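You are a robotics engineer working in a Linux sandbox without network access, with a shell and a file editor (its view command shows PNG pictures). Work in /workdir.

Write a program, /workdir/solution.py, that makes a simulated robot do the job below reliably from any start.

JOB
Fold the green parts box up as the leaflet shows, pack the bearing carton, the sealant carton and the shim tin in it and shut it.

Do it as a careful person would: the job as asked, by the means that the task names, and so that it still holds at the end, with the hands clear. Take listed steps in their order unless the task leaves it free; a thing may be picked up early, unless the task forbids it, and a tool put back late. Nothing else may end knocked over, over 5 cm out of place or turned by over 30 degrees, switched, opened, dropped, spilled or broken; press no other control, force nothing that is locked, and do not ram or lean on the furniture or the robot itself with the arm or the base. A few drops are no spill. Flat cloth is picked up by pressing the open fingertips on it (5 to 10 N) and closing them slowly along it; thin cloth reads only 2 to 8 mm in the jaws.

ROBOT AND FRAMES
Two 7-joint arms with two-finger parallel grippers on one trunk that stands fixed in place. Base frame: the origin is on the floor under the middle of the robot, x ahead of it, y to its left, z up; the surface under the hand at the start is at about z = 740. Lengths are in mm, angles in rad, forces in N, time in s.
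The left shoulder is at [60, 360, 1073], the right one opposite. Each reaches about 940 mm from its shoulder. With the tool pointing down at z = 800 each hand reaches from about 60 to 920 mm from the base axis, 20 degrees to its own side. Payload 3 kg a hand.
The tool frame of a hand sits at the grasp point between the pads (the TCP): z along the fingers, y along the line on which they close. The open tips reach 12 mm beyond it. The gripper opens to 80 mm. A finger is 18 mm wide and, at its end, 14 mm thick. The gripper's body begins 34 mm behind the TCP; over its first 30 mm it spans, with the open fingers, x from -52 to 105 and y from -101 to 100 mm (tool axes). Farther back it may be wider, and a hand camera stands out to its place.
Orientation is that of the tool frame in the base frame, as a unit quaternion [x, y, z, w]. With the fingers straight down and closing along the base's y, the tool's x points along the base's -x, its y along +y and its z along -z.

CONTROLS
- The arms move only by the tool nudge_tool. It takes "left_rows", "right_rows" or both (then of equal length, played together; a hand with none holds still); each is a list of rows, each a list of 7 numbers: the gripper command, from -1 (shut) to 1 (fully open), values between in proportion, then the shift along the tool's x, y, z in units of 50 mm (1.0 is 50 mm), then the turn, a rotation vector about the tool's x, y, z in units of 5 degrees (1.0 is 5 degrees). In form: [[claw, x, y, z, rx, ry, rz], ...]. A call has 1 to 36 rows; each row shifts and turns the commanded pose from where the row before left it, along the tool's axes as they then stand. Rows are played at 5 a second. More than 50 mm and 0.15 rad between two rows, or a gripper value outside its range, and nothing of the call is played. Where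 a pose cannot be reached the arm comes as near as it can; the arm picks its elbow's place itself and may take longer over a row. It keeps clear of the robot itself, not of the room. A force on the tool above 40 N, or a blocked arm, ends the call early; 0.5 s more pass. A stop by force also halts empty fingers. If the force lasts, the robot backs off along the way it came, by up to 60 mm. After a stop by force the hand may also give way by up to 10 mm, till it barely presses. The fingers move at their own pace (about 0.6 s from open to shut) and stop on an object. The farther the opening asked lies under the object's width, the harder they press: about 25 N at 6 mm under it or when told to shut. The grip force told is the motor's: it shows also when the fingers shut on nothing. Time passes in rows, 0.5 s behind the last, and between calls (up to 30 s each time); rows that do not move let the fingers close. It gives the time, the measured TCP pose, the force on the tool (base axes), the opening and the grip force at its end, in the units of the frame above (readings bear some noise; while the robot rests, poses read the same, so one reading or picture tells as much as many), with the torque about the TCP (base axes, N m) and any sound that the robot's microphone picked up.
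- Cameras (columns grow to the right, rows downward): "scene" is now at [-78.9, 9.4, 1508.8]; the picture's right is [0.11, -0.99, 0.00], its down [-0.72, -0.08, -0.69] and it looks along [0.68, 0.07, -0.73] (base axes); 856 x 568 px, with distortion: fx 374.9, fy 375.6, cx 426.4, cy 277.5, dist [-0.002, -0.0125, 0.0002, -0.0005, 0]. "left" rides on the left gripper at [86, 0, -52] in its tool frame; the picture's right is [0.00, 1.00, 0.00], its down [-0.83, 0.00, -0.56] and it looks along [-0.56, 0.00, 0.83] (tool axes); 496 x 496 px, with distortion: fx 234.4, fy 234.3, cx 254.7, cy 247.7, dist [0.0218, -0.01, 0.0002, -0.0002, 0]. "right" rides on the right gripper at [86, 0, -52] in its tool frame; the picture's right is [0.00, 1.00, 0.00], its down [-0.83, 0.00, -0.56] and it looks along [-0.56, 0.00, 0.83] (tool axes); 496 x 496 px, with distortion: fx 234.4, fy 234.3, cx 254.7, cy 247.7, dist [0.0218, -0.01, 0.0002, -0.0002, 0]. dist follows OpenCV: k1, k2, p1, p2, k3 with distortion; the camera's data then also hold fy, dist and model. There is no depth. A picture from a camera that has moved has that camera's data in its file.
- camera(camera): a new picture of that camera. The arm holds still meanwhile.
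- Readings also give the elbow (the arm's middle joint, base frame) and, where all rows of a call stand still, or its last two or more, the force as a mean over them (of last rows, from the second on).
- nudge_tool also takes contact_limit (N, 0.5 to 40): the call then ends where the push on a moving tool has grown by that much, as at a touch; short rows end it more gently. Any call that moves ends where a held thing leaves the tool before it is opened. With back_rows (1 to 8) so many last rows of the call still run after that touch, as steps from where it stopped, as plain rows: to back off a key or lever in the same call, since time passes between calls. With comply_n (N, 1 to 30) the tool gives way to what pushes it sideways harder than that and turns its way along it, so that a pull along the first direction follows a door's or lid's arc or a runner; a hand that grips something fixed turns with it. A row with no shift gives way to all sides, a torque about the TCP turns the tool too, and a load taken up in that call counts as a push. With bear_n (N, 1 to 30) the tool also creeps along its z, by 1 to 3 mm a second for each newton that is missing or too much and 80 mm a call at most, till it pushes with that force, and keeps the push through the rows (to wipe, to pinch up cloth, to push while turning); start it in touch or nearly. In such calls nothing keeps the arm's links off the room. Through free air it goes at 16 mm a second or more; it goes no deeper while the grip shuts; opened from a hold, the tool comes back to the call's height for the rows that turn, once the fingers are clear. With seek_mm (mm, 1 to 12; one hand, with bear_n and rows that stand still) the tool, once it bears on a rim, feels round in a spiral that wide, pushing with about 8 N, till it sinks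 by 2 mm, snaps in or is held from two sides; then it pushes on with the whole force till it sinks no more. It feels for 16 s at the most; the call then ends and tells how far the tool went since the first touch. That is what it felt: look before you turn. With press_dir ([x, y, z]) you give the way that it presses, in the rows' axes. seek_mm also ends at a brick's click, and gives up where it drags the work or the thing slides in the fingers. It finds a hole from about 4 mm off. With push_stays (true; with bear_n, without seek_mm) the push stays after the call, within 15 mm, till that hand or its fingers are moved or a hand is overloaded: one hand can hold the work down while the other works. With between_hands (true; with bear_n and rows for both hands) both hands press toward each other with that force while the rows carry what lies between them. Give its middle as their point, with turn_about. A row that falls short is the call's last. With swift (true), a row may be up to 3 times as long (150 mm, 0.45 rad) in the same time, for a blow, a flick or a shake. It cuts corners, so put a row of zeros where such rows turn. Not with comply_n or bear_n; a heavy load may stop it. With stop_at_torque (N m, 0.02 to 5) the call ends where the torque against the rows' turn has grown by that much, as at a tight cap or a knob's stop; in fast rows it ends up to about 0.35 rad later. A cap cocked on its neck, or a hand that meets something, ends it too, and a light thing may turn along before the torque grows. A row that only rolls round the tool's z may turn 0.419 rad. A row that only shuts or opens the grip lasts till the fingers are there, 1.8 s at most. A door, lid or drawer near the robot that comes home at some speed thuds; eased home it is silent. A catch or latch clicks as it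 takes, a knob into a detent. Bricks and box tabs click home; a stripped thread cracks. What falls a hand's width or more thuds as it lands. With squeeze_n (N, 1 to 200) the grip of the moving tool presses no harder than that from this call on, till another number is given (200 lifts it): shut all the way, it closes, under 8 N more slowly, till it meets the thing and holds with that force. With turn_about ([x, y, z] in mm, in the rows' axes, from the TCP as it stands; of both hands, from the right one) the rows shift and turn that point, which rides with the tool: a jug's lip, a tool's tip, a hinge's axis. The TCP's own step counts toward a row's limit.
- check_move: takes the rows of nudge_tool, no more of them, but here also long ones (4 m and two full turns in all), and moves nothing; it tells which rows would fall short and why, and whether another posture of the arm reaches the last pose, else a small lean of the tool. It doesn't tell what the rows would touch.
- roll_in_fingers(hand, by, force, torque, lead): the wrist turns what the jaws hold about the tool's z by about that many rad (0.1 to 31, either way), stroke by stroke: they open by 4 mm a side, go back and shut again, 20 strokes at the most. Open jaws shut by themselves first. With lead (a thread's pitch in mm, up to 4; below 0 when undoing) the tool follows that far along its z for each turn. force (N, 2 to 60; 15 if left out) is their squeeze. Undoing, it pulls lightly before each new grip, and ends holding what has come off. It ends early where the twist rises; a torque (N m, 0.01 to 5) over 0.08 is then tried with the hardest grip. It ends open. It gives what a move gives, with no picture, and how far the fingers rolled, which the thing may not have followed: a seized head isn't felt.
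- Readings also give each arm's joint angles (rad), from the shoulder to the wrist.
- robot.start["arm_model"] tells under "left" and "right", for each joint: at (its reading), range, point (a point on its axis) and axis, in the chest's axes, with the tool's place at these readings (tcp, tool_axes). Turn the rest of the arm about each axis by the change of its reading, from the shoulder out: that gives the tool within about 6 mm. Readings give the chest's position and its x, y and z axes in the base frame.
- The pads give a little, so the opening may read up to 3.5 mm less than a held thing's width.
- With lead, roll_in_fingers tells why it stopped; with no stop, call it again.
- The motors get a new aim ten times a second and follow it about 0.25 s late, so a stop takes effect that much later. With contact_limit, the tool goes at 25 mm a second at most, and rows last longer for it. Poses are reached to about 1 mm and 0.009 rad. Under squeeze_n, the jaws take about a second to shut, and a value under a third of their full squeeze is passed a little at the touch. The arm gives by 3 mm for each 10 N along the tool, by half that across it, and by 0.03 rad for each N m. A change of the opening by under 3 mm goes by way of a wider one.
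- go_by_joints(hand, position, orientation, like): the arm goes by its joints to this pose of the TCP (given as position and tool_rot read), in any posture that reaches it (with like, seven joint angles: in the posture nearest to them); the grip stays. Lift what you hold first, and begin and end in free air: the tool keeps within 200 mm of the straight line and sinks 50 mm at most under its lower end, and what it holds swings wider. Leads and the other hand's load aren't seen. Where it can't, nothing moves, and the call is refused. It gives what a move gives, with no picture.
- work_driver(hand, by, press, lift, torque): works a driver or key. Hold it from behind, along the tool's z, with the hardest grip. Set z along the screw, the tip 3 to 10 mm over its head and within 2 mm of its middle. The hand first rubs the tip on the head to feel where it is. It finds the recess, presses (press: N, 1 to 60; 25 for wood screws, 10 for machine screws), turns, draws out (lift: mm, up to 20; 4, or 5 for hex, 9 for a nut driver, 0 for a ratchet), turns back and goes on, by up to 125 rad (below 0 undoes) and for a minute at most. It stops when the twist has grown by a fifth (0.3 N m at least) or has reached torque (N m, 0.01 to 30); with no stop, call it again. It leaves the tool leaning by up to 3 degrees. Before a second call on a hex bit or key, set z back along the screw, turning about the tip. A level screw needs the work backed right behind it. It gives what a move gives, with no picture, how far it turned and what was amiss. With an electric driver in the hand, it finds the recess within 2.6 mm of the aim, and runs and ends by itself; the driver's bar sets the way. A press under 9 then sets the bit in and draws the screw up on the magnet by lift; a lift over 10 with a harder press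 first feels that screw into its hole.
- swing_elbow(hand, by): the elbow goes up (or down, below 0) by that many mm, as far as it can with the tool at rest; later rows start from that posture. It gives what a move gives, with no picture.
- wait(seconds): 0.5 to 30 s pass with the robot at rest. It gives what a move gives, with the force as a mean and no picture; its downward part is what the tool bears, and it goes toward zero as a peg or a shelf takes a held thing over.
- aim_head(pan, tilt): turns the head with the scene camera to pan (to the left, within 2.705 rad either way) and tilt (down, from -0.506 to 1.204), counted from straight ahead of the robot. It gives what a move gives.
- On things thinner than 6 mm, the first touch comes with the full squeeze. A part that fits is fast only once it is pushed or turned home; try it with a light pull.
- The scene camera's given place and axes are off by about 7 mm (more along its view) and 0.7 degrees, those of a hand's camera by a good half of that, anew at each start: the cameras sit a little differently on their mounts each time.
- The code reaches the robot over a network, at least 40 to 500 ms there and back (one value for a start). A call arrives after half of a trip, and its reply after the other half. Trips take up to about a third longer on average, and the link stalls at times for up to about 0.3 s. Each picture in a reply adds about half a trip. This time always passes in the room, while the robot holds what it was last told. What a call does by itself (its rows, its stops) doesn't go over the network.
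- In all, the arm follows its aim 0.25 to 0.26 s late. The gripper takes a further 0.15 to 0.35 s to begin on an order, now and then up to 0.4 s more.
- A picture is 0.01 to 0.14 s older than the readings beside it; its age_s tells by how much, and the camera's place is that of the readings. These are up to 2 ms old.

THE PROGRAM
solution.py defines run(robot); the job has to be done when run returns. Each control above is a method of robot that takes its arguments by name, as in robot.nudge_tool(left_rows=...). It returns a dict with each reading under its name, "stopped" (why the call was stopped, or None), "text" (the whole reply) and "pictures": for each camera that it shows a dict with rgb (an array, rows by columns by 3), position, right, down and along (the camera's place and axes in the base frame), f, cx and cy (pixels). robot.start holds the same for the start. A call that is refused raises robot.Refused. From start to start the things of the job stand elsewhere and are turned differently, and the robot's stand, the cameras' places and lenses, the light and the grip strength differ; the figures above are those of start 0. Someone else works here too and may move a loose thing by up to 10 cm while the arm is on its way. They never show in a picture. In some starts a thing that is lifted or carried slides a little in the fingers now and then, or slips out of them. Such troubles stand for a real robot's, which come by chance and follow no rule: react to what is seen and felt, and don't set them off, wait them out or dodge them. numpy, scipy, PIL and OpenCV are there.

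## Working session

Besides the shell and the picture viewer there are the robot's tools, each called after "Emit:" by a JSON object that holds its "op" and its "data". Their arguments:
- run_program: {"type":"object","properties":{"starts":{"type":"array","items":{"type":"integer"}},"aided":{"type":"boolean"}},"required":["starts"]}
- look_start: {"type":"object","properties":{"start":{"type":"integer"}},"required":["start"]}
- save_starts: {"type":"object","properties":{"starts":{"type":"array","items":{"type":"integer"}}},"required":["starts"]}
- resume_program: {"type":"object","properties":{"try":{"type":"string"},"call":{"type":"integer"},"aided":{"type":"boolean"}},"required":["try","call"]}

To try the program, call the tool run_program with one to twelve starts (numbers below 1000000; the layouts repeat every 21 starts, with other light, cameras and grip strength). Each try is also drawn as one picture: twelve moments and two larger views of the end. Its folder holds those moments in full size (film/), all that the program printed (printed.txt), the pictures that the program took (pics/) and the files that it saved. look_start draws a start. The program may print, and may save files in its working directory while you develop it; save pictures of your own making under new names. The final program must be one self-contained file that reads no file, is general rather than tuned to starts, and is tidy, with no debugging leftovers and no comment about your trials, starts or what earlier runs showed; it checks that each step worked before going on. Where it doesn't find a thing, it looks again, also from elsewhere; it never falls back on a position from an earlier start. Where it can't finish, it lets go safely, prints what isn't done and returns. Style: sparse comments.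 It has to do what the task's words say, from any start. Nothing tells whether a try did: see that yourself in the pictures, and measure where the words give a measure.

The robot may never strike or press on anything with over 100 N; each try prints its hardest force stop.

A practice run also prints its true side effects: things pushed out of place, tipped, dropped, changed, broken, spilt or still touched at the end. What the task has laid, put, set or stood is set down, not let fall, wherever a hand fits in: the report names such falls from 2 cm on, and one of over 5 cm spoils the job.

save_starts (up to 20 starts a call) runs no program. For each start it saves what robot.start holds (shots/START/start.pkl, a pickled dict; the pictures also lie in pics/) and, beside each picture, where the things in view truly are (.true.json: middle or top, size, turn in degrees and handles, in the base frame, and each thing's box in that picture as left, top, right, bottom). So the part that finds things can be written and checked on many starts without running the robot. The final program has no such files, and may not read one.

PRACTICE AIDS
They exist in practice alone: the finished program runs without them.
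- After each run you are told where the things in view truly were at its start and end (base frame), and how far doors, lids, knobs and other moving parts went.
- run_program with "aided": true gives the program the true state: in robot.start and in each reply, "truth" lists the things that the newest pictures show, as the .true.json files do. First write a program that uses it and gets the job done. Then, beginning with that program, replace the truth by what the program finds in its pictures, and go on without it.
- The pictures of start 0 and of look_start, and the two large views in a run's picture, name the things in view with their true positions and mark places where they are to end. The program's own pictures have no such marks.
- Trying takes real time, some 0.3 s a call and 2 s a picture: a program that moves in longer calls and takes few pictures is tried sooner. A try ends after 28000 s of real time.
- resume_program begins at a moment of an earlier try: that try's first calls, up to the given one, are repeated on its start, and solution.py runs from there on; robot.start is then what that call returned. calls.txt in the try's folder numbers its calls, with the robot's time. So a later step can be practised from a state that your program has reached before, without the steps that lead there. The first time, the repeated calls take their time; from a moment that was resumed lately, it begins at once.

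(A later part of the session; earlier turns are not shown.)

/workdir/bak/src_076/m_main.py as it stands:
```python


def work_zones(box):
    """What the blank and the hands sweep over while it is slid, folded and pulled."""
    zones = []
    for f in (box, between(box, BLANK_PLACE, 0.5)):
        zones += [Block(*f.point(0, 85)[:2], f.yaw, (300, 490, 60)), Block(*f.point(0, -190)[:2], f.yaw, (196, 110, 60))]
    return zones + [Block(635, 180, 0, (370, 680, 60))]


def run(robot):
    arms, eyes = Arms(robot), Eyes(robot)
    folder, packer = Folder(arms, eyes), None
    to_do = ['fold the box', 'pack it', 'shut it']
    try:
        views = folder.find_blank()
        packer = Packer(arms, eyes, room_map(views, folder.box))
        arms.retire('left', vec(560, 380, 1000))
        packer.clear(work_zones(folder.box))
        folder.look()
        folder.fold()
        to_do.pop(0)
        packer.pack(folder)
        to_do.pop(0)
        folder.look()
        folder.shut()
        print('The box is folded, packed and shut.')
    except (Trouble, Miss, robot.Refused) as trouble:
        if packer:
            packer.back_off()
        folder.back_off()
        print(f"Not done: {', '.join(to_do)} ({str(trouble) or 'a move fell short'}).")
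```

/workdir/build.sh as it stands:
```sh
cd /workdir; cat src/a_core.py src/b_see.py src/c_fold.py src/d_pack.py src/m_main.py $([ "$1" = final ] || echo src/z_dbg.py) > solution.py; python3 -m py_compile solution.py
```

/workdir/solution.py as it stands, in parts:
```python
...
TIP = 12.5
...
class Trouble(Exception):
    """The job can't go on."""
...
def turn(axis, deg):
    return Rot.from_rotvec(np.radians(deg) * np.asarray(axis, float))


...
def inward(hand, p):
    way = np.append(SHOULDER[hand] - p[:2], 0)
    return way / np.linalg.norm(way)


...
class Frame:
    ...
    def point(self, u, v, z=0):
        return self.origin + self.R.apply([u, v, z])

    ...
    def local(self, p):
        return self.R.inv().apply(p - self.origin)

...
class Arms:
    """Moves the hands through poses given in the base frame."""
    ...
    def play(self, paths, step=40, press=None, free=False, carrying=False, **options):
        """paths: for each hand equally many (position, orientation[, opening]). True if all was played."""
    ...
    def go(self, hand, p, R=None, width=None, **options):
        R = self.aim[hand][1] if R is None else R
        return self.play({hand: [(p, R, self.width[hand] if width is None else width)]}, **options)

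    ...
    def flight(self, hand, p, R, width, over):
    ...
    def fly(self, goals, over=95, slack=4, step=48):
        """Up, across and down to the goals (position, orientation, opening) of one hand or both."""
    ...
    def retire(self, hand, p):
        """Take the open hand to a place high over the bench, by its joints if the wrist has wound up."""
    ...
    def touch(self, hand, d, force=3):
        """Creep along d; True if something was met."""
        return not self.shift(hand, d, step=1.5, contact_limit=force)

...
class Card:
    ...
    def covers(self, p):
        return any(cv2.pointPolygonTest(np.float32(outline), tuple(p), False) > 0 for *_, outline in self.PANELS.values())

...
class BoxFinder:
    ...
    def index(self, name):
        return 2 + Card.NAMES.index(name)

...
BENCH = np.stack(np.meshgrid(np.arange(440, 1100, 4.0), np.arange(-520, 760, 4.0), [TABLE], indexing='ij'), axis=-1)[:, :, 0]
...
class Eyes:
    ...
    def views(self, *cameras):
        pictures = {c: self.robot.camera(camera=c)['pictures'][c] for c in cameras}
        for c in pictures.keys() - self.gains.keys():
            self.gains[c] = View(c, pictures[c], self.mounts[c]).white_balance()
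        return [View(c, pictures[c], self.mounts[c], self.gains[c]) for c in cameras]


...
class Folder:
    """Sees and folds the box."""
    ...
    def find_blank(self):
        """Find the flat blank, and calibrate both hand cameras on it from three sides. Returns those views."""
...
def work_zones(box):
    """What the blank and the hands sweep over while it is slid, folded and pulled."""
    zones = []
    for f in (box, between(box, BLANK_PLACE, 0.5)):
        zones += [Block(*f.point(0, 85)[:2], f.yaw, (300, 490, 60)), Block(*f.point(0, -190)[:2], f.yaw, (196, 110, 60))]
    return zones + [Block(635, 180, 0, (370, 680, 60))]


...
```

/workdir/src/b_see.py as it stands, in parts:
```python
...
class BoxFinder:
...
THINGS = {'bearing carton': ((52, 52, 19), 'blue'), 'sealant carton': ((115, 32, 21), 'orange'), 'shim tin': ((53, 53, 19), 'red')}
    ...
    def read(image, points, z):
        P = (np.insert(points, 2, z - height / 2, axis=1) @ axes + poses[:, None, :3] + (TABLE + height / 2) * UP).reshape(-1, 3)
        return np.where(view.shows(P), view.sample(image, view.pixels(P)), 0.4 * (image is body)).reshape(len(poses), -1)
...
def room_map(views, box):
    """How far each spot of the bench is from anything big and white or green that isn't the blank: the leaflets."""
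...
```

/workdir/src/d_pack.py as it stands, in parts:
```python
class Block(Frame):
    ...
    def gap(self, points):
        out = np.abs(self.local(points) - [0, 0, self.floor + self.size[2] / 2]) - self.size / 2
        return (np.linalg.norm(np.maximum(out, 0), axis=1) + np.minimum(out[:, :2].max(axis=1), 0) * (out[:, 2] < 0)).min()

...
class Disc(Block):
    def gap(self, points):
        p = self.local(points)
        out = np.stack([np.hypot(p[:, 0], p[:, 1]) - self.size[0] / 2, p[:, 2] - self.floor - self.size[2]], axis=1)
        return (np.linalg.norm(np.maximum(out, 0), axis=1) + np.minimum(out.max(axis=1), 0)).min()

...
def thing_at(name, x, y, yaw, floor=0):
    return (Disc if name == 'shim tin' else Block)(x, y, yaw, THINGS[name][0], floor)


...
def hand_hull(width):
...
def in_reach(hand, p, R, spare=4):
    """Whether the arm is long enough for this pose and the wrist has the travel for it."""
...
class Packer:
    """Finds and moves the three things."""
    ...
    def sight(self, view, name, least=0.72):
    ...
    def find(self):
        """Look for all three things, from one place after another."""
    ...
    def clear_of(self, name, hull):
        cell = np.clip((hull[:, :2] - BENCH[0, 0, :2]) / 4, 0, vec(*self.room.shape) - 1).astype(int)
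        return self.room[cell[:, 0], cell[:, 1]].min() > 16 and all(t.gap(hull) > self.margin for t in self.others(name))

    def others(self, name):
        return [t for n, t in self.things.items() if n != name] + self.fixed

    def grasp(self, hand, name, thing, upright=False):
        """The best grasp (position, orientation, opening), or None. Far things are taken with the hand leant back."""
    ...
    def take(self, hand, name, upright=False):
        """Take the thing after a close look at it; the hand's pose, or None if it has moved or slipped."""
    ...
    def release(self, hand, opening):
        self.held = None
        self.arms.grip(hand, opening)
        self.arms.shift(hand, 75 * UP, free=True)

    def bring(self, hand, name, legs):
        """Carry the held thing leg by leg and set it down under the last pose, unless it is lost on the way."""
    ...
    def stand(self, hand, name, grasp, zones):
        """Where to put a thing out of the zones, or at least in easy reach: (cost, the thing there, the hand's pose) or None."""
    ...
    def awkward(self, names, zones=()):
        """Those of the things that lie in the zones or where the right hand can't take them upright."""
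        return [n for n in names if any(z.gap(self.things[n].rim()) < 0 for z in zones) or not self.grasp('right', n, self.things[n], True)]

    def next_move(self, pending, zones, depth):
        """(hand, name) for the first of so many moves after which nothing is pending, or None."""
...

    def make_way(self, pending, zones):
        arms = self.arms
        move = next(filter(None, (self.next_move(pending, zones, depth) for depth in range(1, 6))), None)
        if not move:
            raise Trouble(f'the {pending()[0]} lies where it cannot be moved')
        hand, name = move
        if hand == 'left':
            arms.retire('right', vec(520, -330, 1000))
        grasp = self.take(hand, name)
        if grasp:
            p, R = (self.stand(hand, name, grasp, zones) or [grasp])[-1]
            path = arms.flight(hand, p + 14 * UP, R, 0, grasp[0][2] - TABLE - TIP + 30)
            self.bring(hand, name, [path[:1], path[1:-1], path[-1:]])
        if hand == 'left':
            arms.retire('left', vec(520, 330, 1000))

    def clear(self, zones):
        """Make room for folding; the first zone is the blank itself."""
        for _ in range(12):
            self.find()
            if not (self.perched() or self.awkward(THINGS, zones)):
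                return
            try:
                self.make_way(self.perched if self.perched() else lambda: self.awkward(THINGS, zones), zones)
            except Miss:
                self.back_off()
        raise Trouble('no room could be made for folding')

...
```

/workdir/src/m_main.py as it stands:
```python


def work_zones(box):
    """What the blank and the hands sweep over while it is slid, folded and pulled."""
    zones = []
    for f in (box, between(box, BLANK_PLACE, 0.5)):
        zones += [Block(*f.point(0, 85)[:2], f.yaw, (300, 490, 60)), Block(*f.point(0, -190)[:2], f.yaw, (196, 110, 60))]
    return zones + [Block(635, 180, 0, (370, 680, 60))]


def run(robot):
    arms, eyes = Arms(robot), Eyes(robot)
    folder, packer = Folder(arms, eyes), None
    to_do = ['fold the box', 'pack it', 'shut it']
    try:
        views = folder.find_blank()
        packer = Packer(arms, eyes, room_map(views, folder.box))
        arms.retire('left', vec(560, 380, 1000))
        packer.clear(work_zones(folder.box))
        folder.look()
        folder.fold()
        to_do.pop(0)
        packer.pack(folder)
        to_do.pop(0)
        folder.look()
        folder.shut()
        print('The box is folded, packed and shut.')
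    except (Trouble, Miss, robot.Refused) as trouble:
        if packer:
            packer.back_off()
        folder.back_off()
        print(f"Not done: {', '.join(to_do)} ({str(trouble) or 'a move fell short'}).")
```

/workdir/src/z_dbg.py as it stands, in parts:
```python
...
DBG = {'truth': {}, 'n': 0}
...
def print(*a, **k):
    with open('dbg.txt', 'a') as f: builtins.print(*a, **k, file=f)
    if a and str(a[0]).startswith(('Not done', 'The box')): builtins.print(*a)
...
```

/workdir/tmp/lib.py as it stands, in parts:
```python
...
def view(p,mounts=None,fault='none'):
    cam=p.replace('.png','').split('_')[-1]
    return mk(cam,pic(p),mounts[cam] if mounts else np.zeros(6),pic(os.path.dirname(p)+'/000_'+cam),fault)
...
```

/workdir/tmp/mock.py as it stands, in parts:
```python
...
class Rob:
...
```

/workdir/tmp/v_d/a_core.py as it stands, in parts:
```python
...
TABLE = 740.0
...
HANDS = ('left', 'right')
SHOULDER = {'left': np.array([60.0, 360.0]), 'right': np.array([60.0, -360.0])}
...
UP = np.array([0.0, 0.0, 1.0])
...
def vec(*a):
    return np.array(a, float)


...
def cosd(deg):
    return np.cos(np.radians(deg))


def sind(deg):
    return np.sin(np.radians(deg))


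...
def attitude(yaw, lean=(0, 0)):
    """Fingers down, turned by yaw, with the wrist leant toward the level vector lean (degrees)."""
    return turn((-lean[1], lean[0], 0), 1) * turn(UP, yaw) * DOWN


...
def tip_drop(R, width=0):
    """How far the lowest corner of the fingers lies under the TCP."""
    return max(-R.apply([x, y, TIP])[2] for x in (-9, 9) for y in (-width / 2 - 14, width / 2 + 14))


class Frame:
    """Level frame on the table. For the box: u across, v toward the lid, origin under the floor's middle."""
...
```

View /workdir/tmp/v.png

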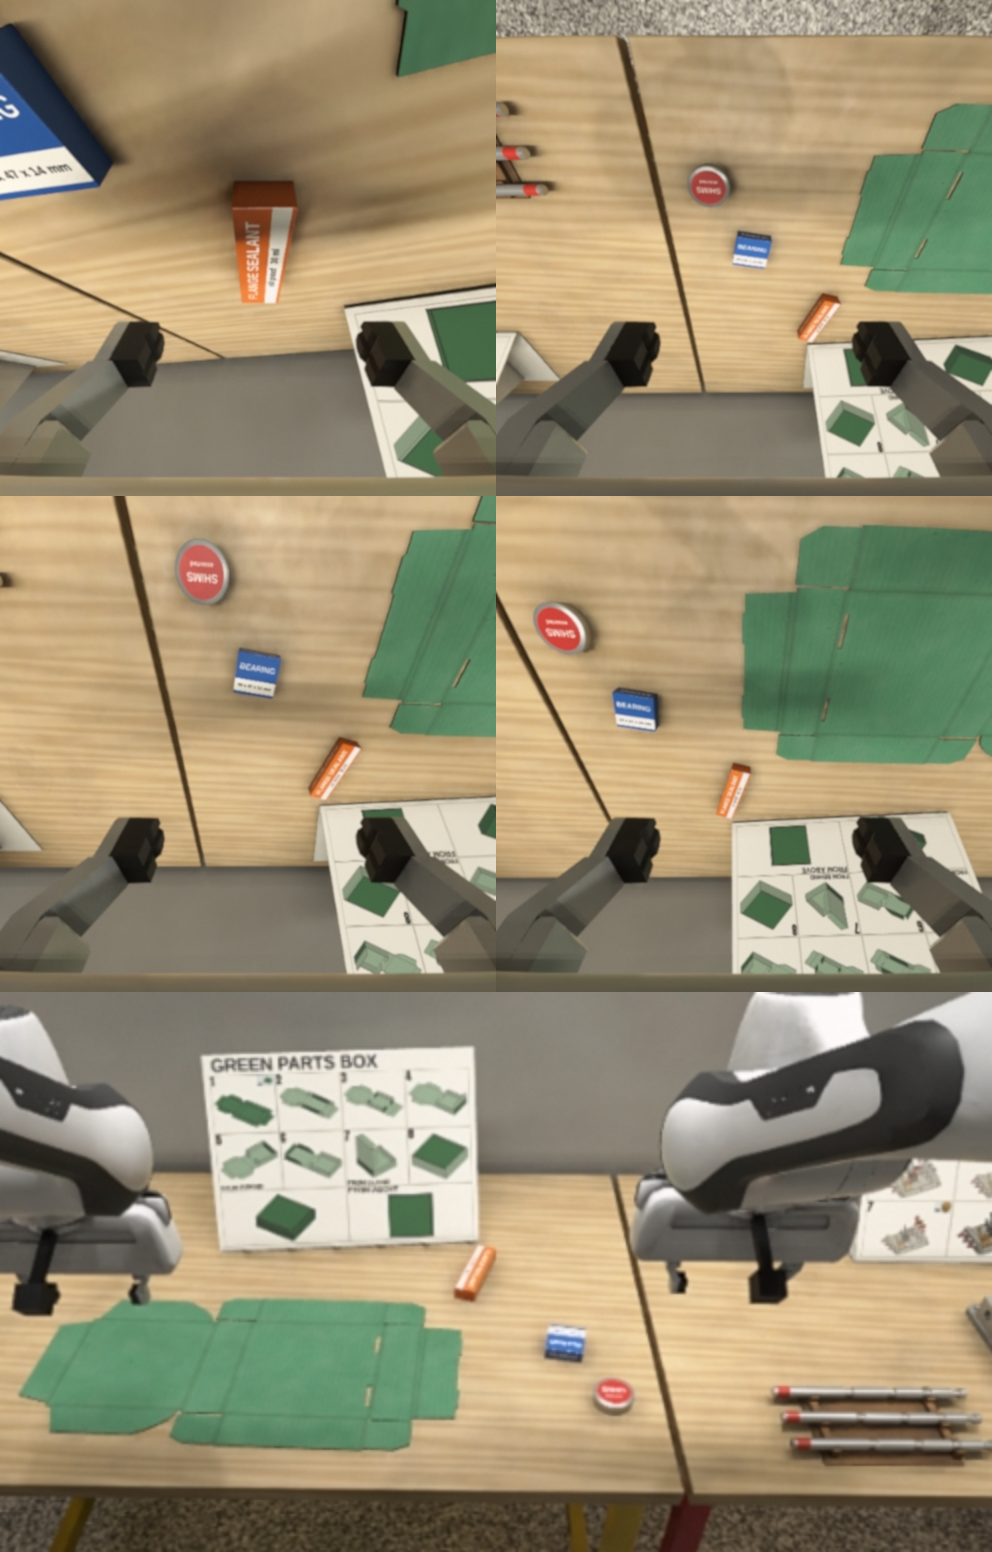

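```bash
cd /workdir && cat > tmp/t43.py <<'E'
from lib import *
exec(''.join(open('/workdir/src/'+f).read() for f in ('c_fold.py','d_pack.py','m_main.py')))
d='runs/076_start78/pics/'
V=[view(d+n+'.png') for n in ('005_left','007_right','009_left','010_right','013_left','014_right')]
box=Frame(719,216,-2)
P=Packer(None,None,room_map(V,box))
for n in THINGS: print(n,P.sight(view(d+'038_right.png'),n),P.things[n].origin,P.things[n].yaw)
P.things={'bearing carton':thing_at('bearing carton',764,-140,80),'shim tin':thing_at('shim tin',661,-195,0),'sealant carton':thing_at('sealant carton',923,-15,162)}
n='sealant carton'; t=P.things[n]
def excess(hand,p,R):
    axis=R.apply(UP); d=np.append(SHOULDER[hand],1073)-(p-207*axis); al=d@axis
    return np.hypot(al,np.linalg.norm(d-al*axis)-88)-719
for h in HANDS:
    print(h,P.grasp(h,n,t))
    x=vec(cosd(162),sind(162))
    for lean in (35,40,45,48,52,56,60):
      for yaw in (162,-18):
        R=attitude(yaw,lean*x); p=t.origin+np.append(43.5*x,0)+UP*(4+tip_drop(R,56)); hull=p+R.apply(hand_hull(56))
        print('  ',lean,yaw,'excess %.0f'%excess(h,p,R),in_reach(h,p,R),'low %.1f'%(hull[:,2].min()-TABLE),P.clear_of(n,hull))
E
python3 tmp/t43.py; cat tmp/kin.py
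```

```text
bearing carton True [ 763.8 -142.6  740. ] 80.88720934703295
sealant carton True [921.9 -13.5 740. ] 162.78990327910796
shim tin True [ 658.2 -196.5  740. ] 0.0
left None
   35 162 excess 14 False low 4.0 True
   35 -18 excess 14 False low -3.1 True
   40 162 excess 10 False low 4.0 True
   40 -18 excess 10 False low -12.9 True
   45 162 excess 7 False low 4.0 True
   45 -18 excess 7 False low -22.5 True
   48 162 excess 7 False low 4.0 True
   48 -18 excess 7 False low -28.2 True
   52 162 excess 8 False low 3.8 True
   52 -18 excess 8 False low -35.6 True
   56 162 excess 10 False low -1.4 True
   56 -18 excess 10 False low -42.9 True
   60 162 excess 13 False low -6.6 True
   60 -18 excess 13 False low -49.9 True
right None
   35 162 excess 32 False low 4.0 True
   35 -18 excess 32 False low -3.1 True
   40 162 excess 27 False low 4.0 True
   40 -18 excess 27 False low -12.9 True
   45 162 excess 23 False low 4.0 True
   45 -18 excess 23 False low -22.5 True
   48 162 excess 21 False low 4.0 True
   48 -18 excess 21 False low -28.2 True
   52 162 excess 19 False low 3.8 True
   52 -18 excess 19 False low -35.6 True
   56 162 excess 18 False low -1.4 True
   56 -18 excess 18 False low -42.9 True
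   60 162 excess 18 False low -6.6 True
   60 -18 excess 18 False low -49.9 True
import numpy as np
from scipy.spatial.transform import Rotation as Rot
from scipy.optimize import least_squares
DH=[(0,0,0),(0,0,-90),(0,316,90),(82.5,0,90),(-82.5,384,-90),(0,0,90),(88,0,90)]
LO=np.array([-2.86,-1.73,-2.86,-3.037,-2.86,0.018,-2.86]);HI=np.array([2.86,1.73,2.86,-0.105,2.86,3.717,2.86])
def fk(q):
    T=np.eye(4); T[:3,3]=[60,-360,1073]; out=[]
    for (a,d,al),t in zip(DH,q):
        al=np.radians(al); c,s,ca,sa=np.cos(t),np.sin(t),np.cos(al),np.sin(al)
        T=T@np.array([[c,-s,0,a],[s*ca,c*ca,-sa,-sa*d],[s*sa,c*sa,ca,ca*d],[0,0,0,1]]); out.append(T)
    H=np.eye(4); H[:3,:3]=Rot.from_euler('z',135,degrees=True).as_matrix(); H[2,3]=207
    return out+[T@H]
M=np.diag([1,-1,1.])
SPH={4:[(0,55,0,60),(0,75,0,60),(0,0,-220,60),(0,50,-180,50),(0,80,-140,32),(0,85,-110,32),(0,90,-80,32),(0,95,-50,32)],
     5:[(0,0,0,55),(88,35,0,50),(88,-10,0,50)],6:[(0,0,70,48),(40,40,85,25)],
     7:[(0,y,z,24) for y in(-80,-40,0,40,80) for z in(-56,-80)]+[(88,0,-62,22),(55,0,-70,16),(-38,0,-66,22),(0,0,0,15)],3:[(0,0,20,55),(-80,95,0,60),(0,0,60,55)]}
def ik(h,p,R,q3=0):
    R=R.as_matrix(); p=np.array(p,float)
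    if h=='left': p=M@p; R=M@R@M
    def f(q):
        T=fk(q)[-1]
        return np.r_[T[:3,3]-p,300*Rot.from_matrix(R.T@T[:3,:3]).as_rotvec(),3*(q[2]-q3)]
    best=None
    for q7 in(0.8,-1.5,2.5):
        r=least_squares(f,[0.5,0.8,0,-1.3,0,2.1,q7],bounds=(LO,HI))
        if best is None or r.cost<best.cost: best=r
        if r.cost<1: break
    return best.x,np.linalg.norm(f(best.x)[:6])
def spheres(h,q):
    F=fk(q); S=np.array([np.r_[F[k][:3,:3]@s[:3]+F[k][:3,3],s[3],k] for k in SPH for s in np.array(SPH[k],float)])
    if h=='left': S[:,1]*=-1
    return S
def clear(L,R,q3=0):
    ql,el=ik("left",*L[:2],q3); qr,er=ik("right",*R[:2],q3); a,b=spheres('left',ql),spheres('right',qr)
    D=np.linalg.norm(a[:,None,:3]-b[None,:,:3],axis=2)-a[:,None,3]-b[None,:,3]
    i,j=np.unravel_index(D.argmin(),D.shape)
    return 'gap %4.0f (%d-%d) err %.0f %.0f q4 %.2f %.2f q7 %.1f %.1f'%(D.min(),a[i,4]+1,b[j,4]+1,el,er,ql[3],qr[3],ql[6],qr[6])
def follow(h,poses,q=None,free=False):
    out=[]
    if q is None: q=ik(h,*poses[0][:2])[0]
    for p,R,*_ in poses:
        Rm=R.as_matrix(); p=np.array(p,float)
        if h=='left': p=M@p; Rm=M@Rm@M
        q0=q.copy()
        def f(q):
            T=fk(q)[-1]
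            return np.r_[T[:3,3]-p,300*Rot.from_matrix(Rm.T@T[:3,:3]).as_rotvec(),(0.3*(q-q0) if free else 3*q[2:3])]
        r=least_squares(f,q,bounds=(LO,HI)); q=r.x; out.append((q,np.linalg.norm(r.fun[:6])))
    return out
```

```bash
cd /workdir && sed -n 136,215p src/c_fold.py; cat tmp/res.py; python3 tmp/seq.py runs/076_start82 | head -60
```

```text
    def hold(self, hand, u, v, R, force=28, draw=0.1):
        """Pin the card to the table with the fingertips."""
        arms, drop = self.arms, tip_drop(R)
        arms.fly({hand: (self.box.point(u, v, drop + 12), R, 0)})
        p = self.box.point(u, v, drop + 1.5)
        arms.go(hand, p, R, step=2.7)
        # The arm gives outward under load; drawing it in cancels that.
        path = [(p + draw * force * inward(hand, p) * min(i / 4, 1), R) for i in range(9)]
        arms.play({hand: path}, press=-UP, bear_n=force, push_stays=True)
        if arms.force(hand)[2] < force / 2:
            raise Miss

    def let_go(self, hand):
        p, R = self.arms.aim[hand]
        if not self.arms.play({hand: [(p + 15 * UP, R), (p + 95 * UP, R)]}, free=True):
            self.arms.go(hand, p + 95 * UP, R, free=True)

    def prise(self, hand, pusher, length, height, force):
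        """Lift a flat flap by its edge: one corner of the fingertip starts it, the other steps under."""
        arms = self.arms
        arms.fly({hand: pusher.pose(length + 7, 8, 0, 5, -1)})
        arms.play({hand: [pusher.pose(length + 6, 2, 0, 5, -1)]}, step=3, free=True)
        for _ in range(3):
            arms.must({hand: [pusher.pose(length + 5, 0, 0, 5, -1), pusher.pose(length, 0, 0, 5, -1)]}, step=2.5)
            if not arms.rides_high(hand, 1):
                break

        def reach(z):
            return np.sqrt(length ** 2 - z ** 2)
        path = [pusher.pose(length, 0, 0, 5, -1)] * 6
        path += [pusher.pose(reach(z), z, np.degrees(np.arcsin(z / 28)), 5, -1) for z in np.linspace(0, 7.2, 7)[1:]]
        path += [pusher.pose(reach(7.2), 7.2, 15, skew, -1) for skew in (2.5, 0)]
        path += [pusher.pose(reach(7.2), 0, 15, skew) for skew in (-2.5, -5)]
        path += [pusher.pose(reach(z), z - 7.2, 15, -5) for z in np.linspace(9, height, 16)]
        self.bear_along(hand, pusher, path, force)

    def heave(self, hand, pusher, length, start, end, force, under=1.5):
        """Take a flap that stands a little off the table further up, with the finger well under its edge."""
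        arms = self.arms
        clear = (arms.aim[hand][0] - pusher.pose(length + 4, 0)[0]) @ pusher.out
        arms.play({hand: [(arms.aim[hand][0] - min(clear, 0) * pusher.out, arms.aim[hand][1])]}, step=8, free=True)
        arms.play({hand: [pusher.pose(length + 4, under + 4), pusher.pose(length + 2, under)]}, step=8, free=True)
        path = [pusher.pose(length * cosd(a), under + length * (sind(a) - sind(start))) for a in np.linspace(start, end, 20)]
        arms.play({hand: path[:1]}, step=2)
        self.bear_along(hand, pusher, path[:1] * 6 + path[1:], force)

    def bear_along(self, hand, pusher, path, force):
        self.arms.play({hand: path}, press=-pusher.out, bear_n=force)
        if (path[-1][0] - self.arms.pose(hand)[0]) @ pusher.out > 32:
            raise Miss

    def lift_flap(self, hand, pusher, length, angle):
        """Bring a flap up to about 55 degrees, or the finger to one that stands so already."""
        if angle < 9:
            self.prise(hand, pusher, length, 0.66 * length, 8.5)
        else:
            self.arms.fly({hand: pusher.pose(length + 6, 20)})
        if angle < 42:
            self.heave(hand, pusher, length, max(angle - 3, 14), 55, 6.8)

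    def fold_flap(self, hand, pusher, length, angle, top):
        """Card springs back to about 0.6 of its bend, so the flap is held well past upright for a while."""
        arms = self.arms
        self.lift_flap(hand, pusher, length, angle)
        arms.play({hand: [pusher.on_flap(length, a) for a in arc(56, top)]}, step=12)
        arms.wait(7)
        arms.play({hand: [pusher.on_flap(length, a) for a in arc(top, 75, 10)] + [pusher.on_flap(length, 50)]})
        arms.shift(hand, 55 * UP, free=True)

    def carry(self):
        """Take the blank by its two ends and slide it to where both hands reach all of it."""
        arms, box, goal = self.arms, self.box, BLANK_PLACE

        def ends(box, gap, z):
            goals = {}
            for hand, u, v, yaw in (('left', 40, 386 + gap, -90), ('right', -40, -219 - gap, 90)):
                R = box.tool(yaw, -15)
                goals[hand] = (box.point(u, v, z + tip_drop(R)), R, 0)
            return goals
# usage: res.py RUN LOOKNUM CODEFILE  -> solution.py that resumes there
import sys,json,os
run,n,code=sys.argv[1],int(sys.argv[2]),sys.argv[3]
S=json.load(open(f'runs/{run}/state{n:02d}.json'))
calls=[l.split() for l in open(f'runs/{run}/calls.txt') if l[0].isdigit()]
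c=min((c for c in calls if c[3]!='camera'),key=lambda c:abs(float(c[1])-S['t']))
os.system('sh build.sh')
open('solution.py','a').write(f'''

S = {S!r}
def run(robot):
    arms, eyes = Arms(robot), Eyes(robot)
    folder = Folder(arms, eyes); fit = folder.fit
    packer = Packer(arms, eyes, np.full(BENCH.shape[:2], 500.))
    fit.state[:] = S['state']; arms.clicks = S['clicks']
    for k, v in S['mounts'].items(): eyes.mounts[k][:] = v
    packer.things = {{n: thing_at(n, *t) for n, t in S['things'].items()}}
    try:
        test(arms, eyes, folder, fit, packer)
    except (Trouble, Miss) as e:
        print('ENDED', repr(e))
'''+open(code).read())
print(run,c)
runs/076_start82 
   [1 t0]| 3.9
   [5 t4]| 3.5
   [8 t8]| 2.9
   [11 t11]| 6.9 5.2
   [15 t24]| 2.9
   [17 t27]| 1.9 2.0 1.8 1.4 1.0 2.4 0.8 2.9 1.5 1.0 2.0
   [29 t46]| 3.4
   [31 t49]| 1.8 2.0 1.8 1.4 1.0 2.4 0.9 2.8 1.6 1.0 3.0
   [43 t69]| 3.3 4.0
   [46 t76]| 3.0 1.2 1.8 4.8 1.2 1.2 2.3 2.0
   [56 t94]| 3.8 3.7 1.6 2.4 1.9 1.2 1.2 7.0 1.0 1.4 1.0 5.6 3.8 w7.6 3.3 1.2 1.3 1.4 3.8 4.5
   [78 t153]| 4.0 3.8 1.4 2.4 1.9 1.2 1.5 7.0 1.2 1.4 1.1 5.6 3.8 w7.6 3.0 1.7 1.3 2.3 3.8 3.8
   [100 t213]| 4.0 1.8 1.4 2.4 3.1 6.6 w4.6 3.6 3.2 6.6 w4.6 3.6 1.3 3.8 2.1
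   [117 t266]| 4.1 3.1 1.4 2.4 2.5 7.5 w4.5 6.0 2.5 6.6 w4.6 6.0 1.2 1.5 2.7 3.6
   [135 t326]| 2.8 4.4 1.4 2.3 2.6 1.2 1.2 6.9 2.2 2.2 1.2 5.6 2.6 2.5 1.2 3.8 2.5
   [154 t373]| 4.0 2.4 1.6 2.4 7.7 2.0 0.8 1.8 1.0 1.8 1.0 1.8 0.8 1.8 1.3 0.8 1.6 1.4 1.3 1.8 1.8 w1.1 2.9 w1.1 1.6 w3.6 1.9 1.5 1.0 2.8 w1.1 2.0 w1.1 1.4 w5.6 0.9 w5.6 2.0 2.0 1.4 0.9 2.1 3.6
   [199 t461]| 4.4 2.7 1.7 1.4 3.0 1.8 1.2 2.2 3.6
   [210 t484]| 3.8 3.4 2.3 1.4 2.4 2.0 1.2 1.1 7.0 1.0 1.4 1.0 5.6 3.8 w7.6 2.6 1.0 1.2 1.5 3.8 3.8
   [233 t543]| 3.9 2.7 2.0 1.4 0.9 1.8 1.2 1.6 3.6
   [244 t562]| 4.0 3.8 1.6 2.3 1.8 1.2 1.9 7.0 1.0 1.4 1.0 5.6 3.8 w7.6 2.5 1.0 1.4 2.1 3.8 3.8
   [266 t621]| 2.9 3.8 1.5 2.4 1.9 0.8 1.0 1.3 2.0 1.4 1.3 1.0 3.6 2.4
   [282 t648]| 2.9 3.7 1.4 2.4 1.9 1.2 1.2 7.0 1.7 1.2 1.0 5.6 2.4 w4.6 2.2 0.9 1.4 1.7 3.8 3.4
   [304 t700]| 3.9 2.5 1.5 2.0 2.4 1.6 1.8 1.4 5.2 w8.6 3.6 1.8 1.0 1.1 2.3 3.9
   [322 t745]| 6.3 1.6
   [326 t753]| 3.9
   [328 t757]| 1.9 2.0 1.8 1.4 1.0 2.0 2.2 0.9 2.2 3.8
   [339 t776]| 2.5 1.6
   [343 t781]| 2.1
   [345 t783]| 2.3
   [347 t785]| 2.5
   [349 t788]| 2.3
   [351 t790]| 3.5
   [354 t806]| 1.9 2.0 1.8 1.4 1.0 1.3 1.1 2.2 1.2 2.3 4.0
   [366 t827]| 3.0 1.7
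   [370 t832]| 2.3
   [372 t834]| 2.4
   [374 t836]| 2.2
   [376 t839]| 2.4
   [378 t841]| 4.3
   [381 t859]| 1.7 1.8 1.8 1.4 1.4 1.0 3.1 2.9 1.6 1.0 1.6 3.6
   [394 t882]| 4.7
   [396 t887]| 2.2 2.0 2.0 1.3 1.4 1.4 3.0 2.8 1.8 1.0 1.6 3.6
   [409 t911]| 3.8
   [411 t915]| 1.9 1.9 1.8 1.4 1.0 2.8 2.4 2.8 1.8 1.0 1.6 3.6
   [424 t939]| 3.3 1.6
   [427 t944]| 3.9 2.9 7.8 1.0 6.7 6.3 2.4 2.0 2.2 w10.5 3.4 2.2 4.0
   [442 t1000]|
```

View /workdir/tmp/pre.png

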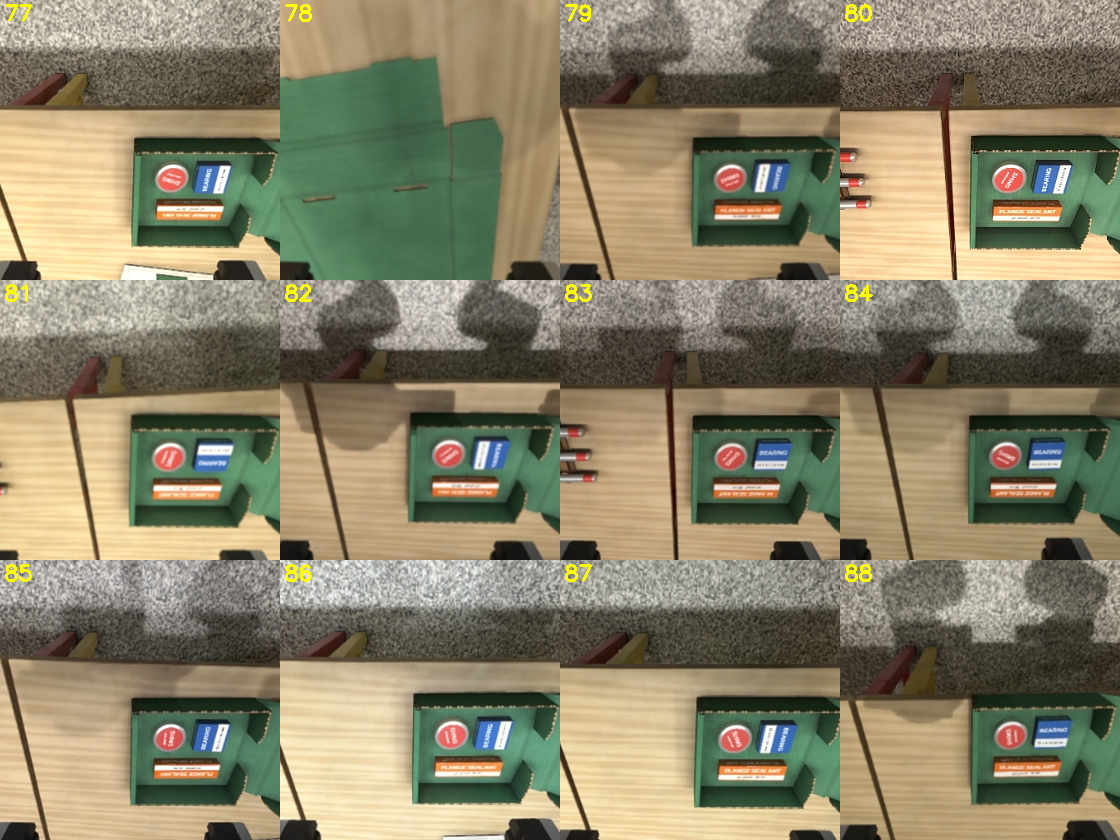

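View /workdir/tmp/post.png

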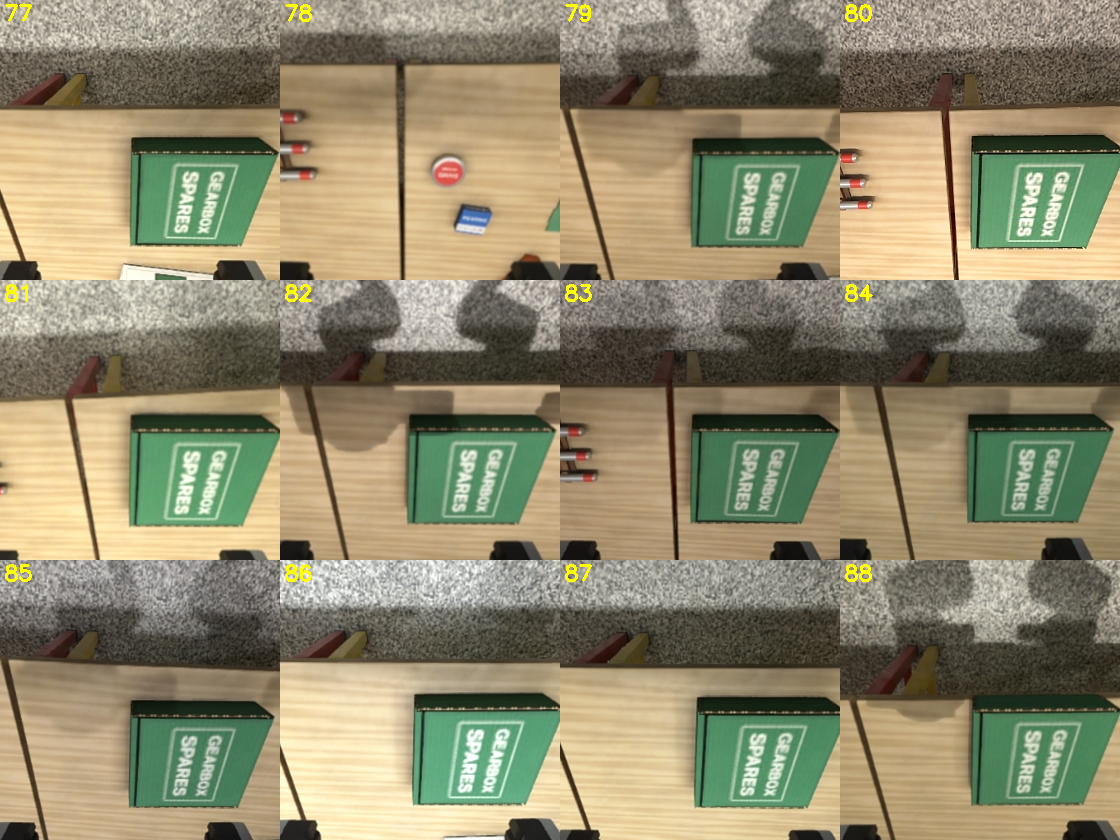

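```bash
cd /workdir && python3 - <<'E'
p='src/d_pack.py'; s=open(p).read()
old=s[s.index("    def make_way(self, pending, zones):"):s.index("    def clear(self, zones):")]
new='''    def far_touch(self, name):
        """(hand, position, orientation) for laying the shut fingertips on the thing's top where that is nearest, or None."""
        thing = self.things[name]
        spots = [thing.point(*q[:2] * (1 - 14 / thing.size[:2]), thing.size[2]) for q in thing.local(thing.rim())]
        for hand, spot in sorted(product(HANDS, spots), key=lambda o: np.linalg.norm(o[1][:2] - SHOULDER[o[0]])):
            x, y, _ = inward(hand, spot)
            for lean in (20, 30, 40, 48):
                R = attitude(np.degrees(np.arctan2(y, x)), (lean * x, lean * y))
                p = spot - R.apply([-9, 0, TIP])
                if in_reach(hand, p, R, 2 + (48 - lean) / 2) and self.clear_of(name, p + R.apply(hand_hull(0))):
                    return hand, p, R

    def draw_near(self, hand, name):
        """Drag a thing that lies too far off to be taken, by the fingertips pressed on its top."""
        arms, rim = self.arms, self.things[name].rim()
        _, p, R = self.far_touch(name)
        ways = [turn(UP, angle).apply(inward(hand, p)) for angle in (0, 25, -25, 45, -45)]
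        way = max(ways, key=lambda way: min(25, *(t.gap(rim + 60 * way) for t in self.others(name))))
        arms.fly({hand: (p + 10 * UP, R, 0)}, 70)
        if arms.touch(hand, -16 * UP, 2):
            p = arms.aim[hand][0]
            arms.play({hand: [(p + max(d, 0) * way, R) for d in range(-15, 61, 3)]}, press=-UP, bear_n=5)
        self.release(hand, 0)

    def set_aside(self, hand, name, zones):
        grasp = self.take(hand, name)
        if grasp:
            p, R = (self.stand(hand, name, grasp, zones) or [grasp])[-1]
            path = self.arms.flight(hand, p + 14 * UP, R, 0, grasp[0][2] - TABLE - TIP + 30)
            self.bring(hand, name, [path[:1], path[1:-1], path[-1:]])

    def make_way(self, pending, zones):
        move = next(filter(None, (self.next_move(pending, zones, depth) for depth in range(1, 6))), None)
        far = [n for n, t in self.things.items() if not move and t.origin[0] > 780 and not any(self.grasp(h, n, t) for h in HANDS) and self.far_touch(n)]
        if not (move or far):
            raise Trouble(f'the {pending()[0]} lies where it cannot be moved')
        hand, name = move or (self.far_touch(far[0])[0], far[0])
        if hand == 'left':
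            self.arms.retire('right', vec(520, -330, 1000))
        if move:
            self.set_aside(hand, name, zones)
        else:
            self.draw_near(hand, name)
        if hand == 'left':
            self.arms.retire('left', vec(520, 330, 1000))

'''
open(p,'w').write(s.replace(old,new))
E
sh build.sh; cat >> solution.py <<'E'


def run(robot):
    arms, eyes = Arms(robot), Eyes(robot)
    packer = Packer(arms, eyes, np.full(BENCH.shape[:2], 500.))
    def show(tag):
        DBG['truth'] = {}; eyes.views('scene', 'right')
        builtins.print(tag, {n[:4]: (DBG['truth'][n]['centre'], DBG['truth'][n]['yaw']) for n in THINGS if n in DBG['truth']})
    zones = work_zones(Frame(719, 216, -2))
    try:
        packer.find(); show('start')
        builtins.print(packer.far_touch('sealant carton')[:2])
        packer.make_way(lambda: packer.awkward(THINGS, zones), zones)
        packer.find(); show('drawn')
        packer.clear(zones); show('cleared')
    except (Trouble, Miss) as e:
        builtins.print('ENDED', repr(e))
E
```

```text
(no output)
```

Emit:
{"op": "resume_program", "data": {"try": "076_start78", "call": 31, "aided": true}}

```text
start 78: the program ran to its end; ended at 156 s after 49 calls; force stops 0; side effects: none; picture: runs/077_start78/film.png
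truly, at the start (base frame, mm): green parts box middle [719.0, 216.0, 741.0], turned -2.0 degrees; bearing carton middle [764.0, -140.0, 749.0], turned 80.0 degrees; green parts box inside top [719.0, 218.0, 743.0], turned -2.0 degrees; sealant carton middle [882.0, -72.0, 750.0], turned 161.0 degrees; shim tin middle [661.0, -195.0, 749.0], turned -94.0 degrees; green parts box left side middle [601.0, 220.0, 741.0], turned to 0.0 degrees (shut 90.0, open 0.0); green parts box left back ear middle [605.0, 343.0, 741.0], turned to 0.0 degrees (shut 90.0, open 0.0); green parts box left front ear middle [598.0, 98.0, 741.0], turned to -0.0 degrees (shut 90.0, open 0.0); green parts box back wall middle [723.0, 340.0, 741.0], turned to -0.0 degrees (shut 90.0, open 0.0); green parts box left lid wing middle [619.0, 465.0, 741.0], turned to 0.0 degrees (shut 90.0, open 0.0); green parts box front wall middle [715.0, 93.0, 741.0], turned to -0.0 degrees (shut 90.0, open 0.0); green parts box lid middle [727.0, 458.0, 741.0], turned to 0.0 degrees (shut 90.0, open 0.0); green parts box wall top middle [715.0, 63.0, 741.0], turned to -0.0 degrees (shut 90.0, open 0.0); green parts box inner wall middle [714.0, 34.0, 741.0], turned to -0.0 degrees (shut 90.0, open 0.0); selector rail middle [620.0, -525.0, 759.0], turned -90.0 degrees; selector rail middle [576.0, -525.0, 759.0], turned -90.0 degrees
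truly, at the end (base frame, mm): green parts box middle [719.0, 216.0, 741.0], turned -2.0 degrees; bearing carton middle [625.0, -262.0, 749.0], turned 90.0 degrees; green parts box inside top [719.0, 218.0, 743.0], turned -2.0 degrees; sealant carton middle [749.0, -265.0, 750.0], turned 180.0 degrees; shim tin middle [661.0, -195.0, 749.0], turned -94.0 degrees; green parts box left back ear middle [605.0, 343.0, 741.0], turned to 0.0 degrees (shut 90.0, open 0.0); green parts box left lid wing middle [619.0, 465.0, 741.0], turned to 0.0 degrees (shut 90.0, open 0.0); green parts box left side middle [601.0, 220.0, 741.0], turned to 0.0 degrees (shut 90.0, open 0.0); green parts box back wall middle [723.0, 340.0, 741.0], turned to -0.0 degrees (shut 90.0, open 0.0); green parts box lid middle [727.0, 458.0, 741.0], turned to 0.0 degrees (shut 90.0, open 0.0); green parts box inner wall middle [714.0, 34.0, 741.0], turned to -0.0 degrees (shut 90.0, open 0.0); green parts box wall top middle [715.0, 63.0, 741.0], turned to -0.0 degrees (shut 90.0, open 0.0); green parts box left front ear middle [598.0, 98.0, 741.0], turned to -0.0 degrees (shut 90.0, open 0.0); green parts box front wall middle [715.0, 93.0, 741.0], turned to -0.0 degrees (shut 90.0, open 0.0); green parts box lid flap middle [731.0, 571.0, 741.0], turned to 0.0 degrees (shut 90.0, open 0.0); green parts box right back ear middle [841.0, 335.0, 741.0], turned to 0.0 degrees (shut 90.0, open 0.0)
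truly, parts that move: green parts box left side turns from 90 (shut) to 0 (open) degrees: 0 at the start, 0 to 0 on the way, 0 at the end; green parts box left back ear turns from 90 (shut) to 0 (open) degrees: 0 at the start, 0 to 0 on the way, 0 at the end; green parts box left front ear turns from 90 (shut) to 0 (open) degrees: -0 at the start, -0 to -0 on the way, -0 at the end; green parts box back wall turns from 90 (shut) to 0 (open) degrees: -0 at the start, -0 to -0 on the way, -0 at the end; green parts box left lid wing turns from 90 (shut) to 0 (open) degrees: 0 at the start, 0 to 0 on the way, 0 at the end; green parts box front wall turns from 90 (shut) to 0 (open) degrees: -0 at the start, -0 to -0 on the way, -0 at the end; green parts box lid turns from 90 (shut) to 0 (open) degrees: 0 at the start, 0 to 0 on the way, 0 at the end; green parts box wall top turns from 90 (shut) to 0 (open) degrees: -0 at the start, -0 to -0 on the way, -0 at the end
start {'bear': ([764.0, -140.0, 749.0], 80.0), 'seal': ([923.0, -15.0, 750.0], 162.0), 'shim': ([661.0, -195.0, 749.0], -94.0)}
('right', array([869.7,  -6.5, 776.4]))
drawn {'bear': ([764.0, -140.0, 749.0], 80.0), 'seal': ([870.0, -38.0, 750.0], 163.0), 'shim': ([661.0, -195.0, 749.0], -94.0)}
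cleared {'bear': ([625.0, -262.0, 749.0], 90.0), 'seal': ([749.0, -265.0, 750.0], 180.0), 'shim': ([661.0, -195.0, 749.0], -94.0)}
```

```bash
cd /workdir; tail -5 tmp/mocklib.py; diff tmp/mock.py tmp/mocklib.py; cat > tmp/mc2.py <<'E'
from mocklib import *
from multiprocessing import Pool
ROOM={}
def dn(self,hand,name,old=Packer.draw_near):
    r=self.arms.robot; t=self.arms.touch; pl=self.arms.play
    def play(paths,*a,**k):
        if 'bear_n' in k:
            d=paths[hand][-1][0]-paths[hand][0][0]; r.items[name][0]+=d[0]*0.95; r.items[name][1]+=d[1]*0.95; r.moves.append(hand[0]+'D')
        return pl(paths,*a,**k)
    self.arms.touch=lambda *a:True; self.arms.play=play
    old(self,hand,name); self.arms.touch=t; self.arms.play=pl
Packer.draw_near=dn
def one(seed):
    g=np.random.default_rng(seed); r=Rob(seed%20); arms=Arms(r); F=Folder(arms,Eyes(r))
    if seed%20 not in ROOM: V=F.find_blank(); ROOM[seed%20]=room_map(V,F.box),F.box
    room,box=ROOM[seed%20]; P=Packer(arms,Eyes(r),room); n=list(THINGS)[seed//20%3]; Z=work_zones(box)
    while True:
        a=g.uniform(0,6.28); d=g.uniform(50,100); it=[r.items[n][0]+d*np.cos(a),r.items[n][1]+d*np.sin(a),r.items[n][2]+g.uniform(-15,15)]
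        t=thing_at(n,*it); rim=t.rim(); cell=np.clip((rim[:,:2]-BENCH[0,0,:2])/4,0,vec(*room.shape)-1).astype(int)
        if not any(F.fit.card.covers(q[:2]) for q in box.local(rim)) and rim[:,0].min()>505 and room[cell[:,0],cell[:,1]].min()>4 and all(thing_at(m,*r.items[m]).gap(rim)>8 for m in THINGS if m!=n): break
    r.items[n]=list(it); t0=time.time()
    try: P.clear(Z); res='ok'
    except (Trouble,Miss) as e: res=str(e)
    return seed,seed%20,n[:4],np.round(it),int(min(np.linalg.norm(rim[:,:2]-SHOULDER[h],axis=1).min() for h in HANDS)),res,r.moves,int(time.time()-t0)
if __name__=='__main__':
    R=Pool(2).map(one,range(int(sys.argv[1]),int(sys.argv[2])) if len(sys.argv)==3 else list(map(int,sys.argv[1:])),4)
    for x in R:
        if x[5]!='ok' or any('D' in m for m in x[6]): print(*x)
    print(len(R),'bad',sum(x[5]!='ok' for x in R),'tmax',max(x[7] for x in R))
E
time OMP_NUM_THREADS=1 OPENBLAS_NUM_THREADS=1 timeout 500 python3 tmp/mc2.py 0 300
sh build.sh; cat >> solution.py <<'E'


def run(robot):
    arms, eyes = Arms(robot), Eyes(robot)
    folder = Folder(arms, eyes); views = folder.find_blank()
    packer = Packer(arms, eyes, room_map(views, folder.box))
    arms.retire('left', vec(560, 380, 1000))
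    def show(tag):
        DBG['truth'] = {}; packer.find(); eyes.views('scene'); T = DBG['truth'][name]
        builtins.print(tag, name[:4], T['centre'], T['yaw'], T.get('tilt'), 'seen', packer.things[name].origin[:2], 'dist %.0f' % np.linalg.norm(vec(*T['centre'][:2]) - SHOULDER['right']))
    try:
        packer.find()
        name = max(THINGS, key=lambda n: packer.things[n].origin[0]); show('start')
        # push it outward with the fingertips
        t = packer.things[name]; home = inward('right', t.origin); R = attitude(np.degrees(np.arctan2(home[1], home[0])), 40 * home[:2])
        near = np.linalg.norm(t.rim()[:, :2] - SHOULDER['right'], axis=1).min()
        at = lambda r: np.append(SHOULDER['right'], TABLE + 5 + tip_drop(R)) - home * (r - 15)
        arms.fly({'right': (at(near - 8), R, 0)}); arms.go('right', at(890), step=2); arms.go('right', at(860) + 60 * UP)
        show('pushed')
        ft = packer.far_touch(name); builtins.print(ft and ft[:2], [bool(packer.grasp(h, name, packer.things[name])) for h in HANDS])
        for _ in range(2):
            hand = packer.far_touch(name)[0]
            if hand == 'left': arms.retire('right', vec(520, -330, 1000))
            packer.draw_near(hand, name)
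            if hand == 'left': arms.retire('left', vec(520, 330, 1000))
            show('drawn')
    except (Trouble, Miss) as e:
        builtins.print('ENDED', repr(e))
E
```

```text
    it=self.arms.robot.items[name]; self.things[name]=thing_at(name,*it,3*self.in_tray(vec(*it[:2],740))); return True
Packer.sight=sight
def survey(self,views,name):
    self.arms.robot.moves.append('S'); return sight(self,None,name)
Packer.survey=survey
69,72c69,71
< for i in map(int,sys.argv[1:]) if sys.argv[1:] else range(20):
<     r=Rob(i); t=time.time(); print(i,end=' '); run(r); print('   ',r.calls,int(r.t),'%.0fs'%(time.time()-t),r.moves,sorted(r.bad))
< for k,g in GAPS.items():
<     if g[0]<20: print(k,int(g[0]),*g[1:])
---
> def survey(self,views,name):
>     self.arms.robot.moves.append('S'); return sight(self,None,name)
> Packer.survey=survey
18 18 bear [967.  11. 174.] 940 the bearing carton lies where it cannot be moved [] 8
35 15 seal [934. -90. 146.] 866 ok ['rD', 'ra35', 'ra0'] 5
95 15 seal [929.   4. 170.] 879 ok ['lD', 'ra0', 'ra40'] 5
116 16 shim [931. -82.  98.] 887 ok ['rD', 'ri20', 'ra0'] 20
150 10 seal [966. -12. 175.] 912 the sealant carton lies where it cannot be moved [] 4
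208 8 seal [ 878. -179.  100.] 820 ok ['rD', 'ra0', 'ri0'] 4
223 3 shim [ 983. -253.    0.] 903 the bearing carton lies where it cannot be moved [] 12
275 15 seal [ 962. -113.  147.] 885 ok ['rD', 'ra0', 'ra40'] 5
285 5 shim [ 963.  -74. -120.] 920 the bearing carton lies where it cannot be moved [] 11
300 bad 4 tmax 20
real	2m55.082s
user	5m38.803s
sys	0m0.842s
```

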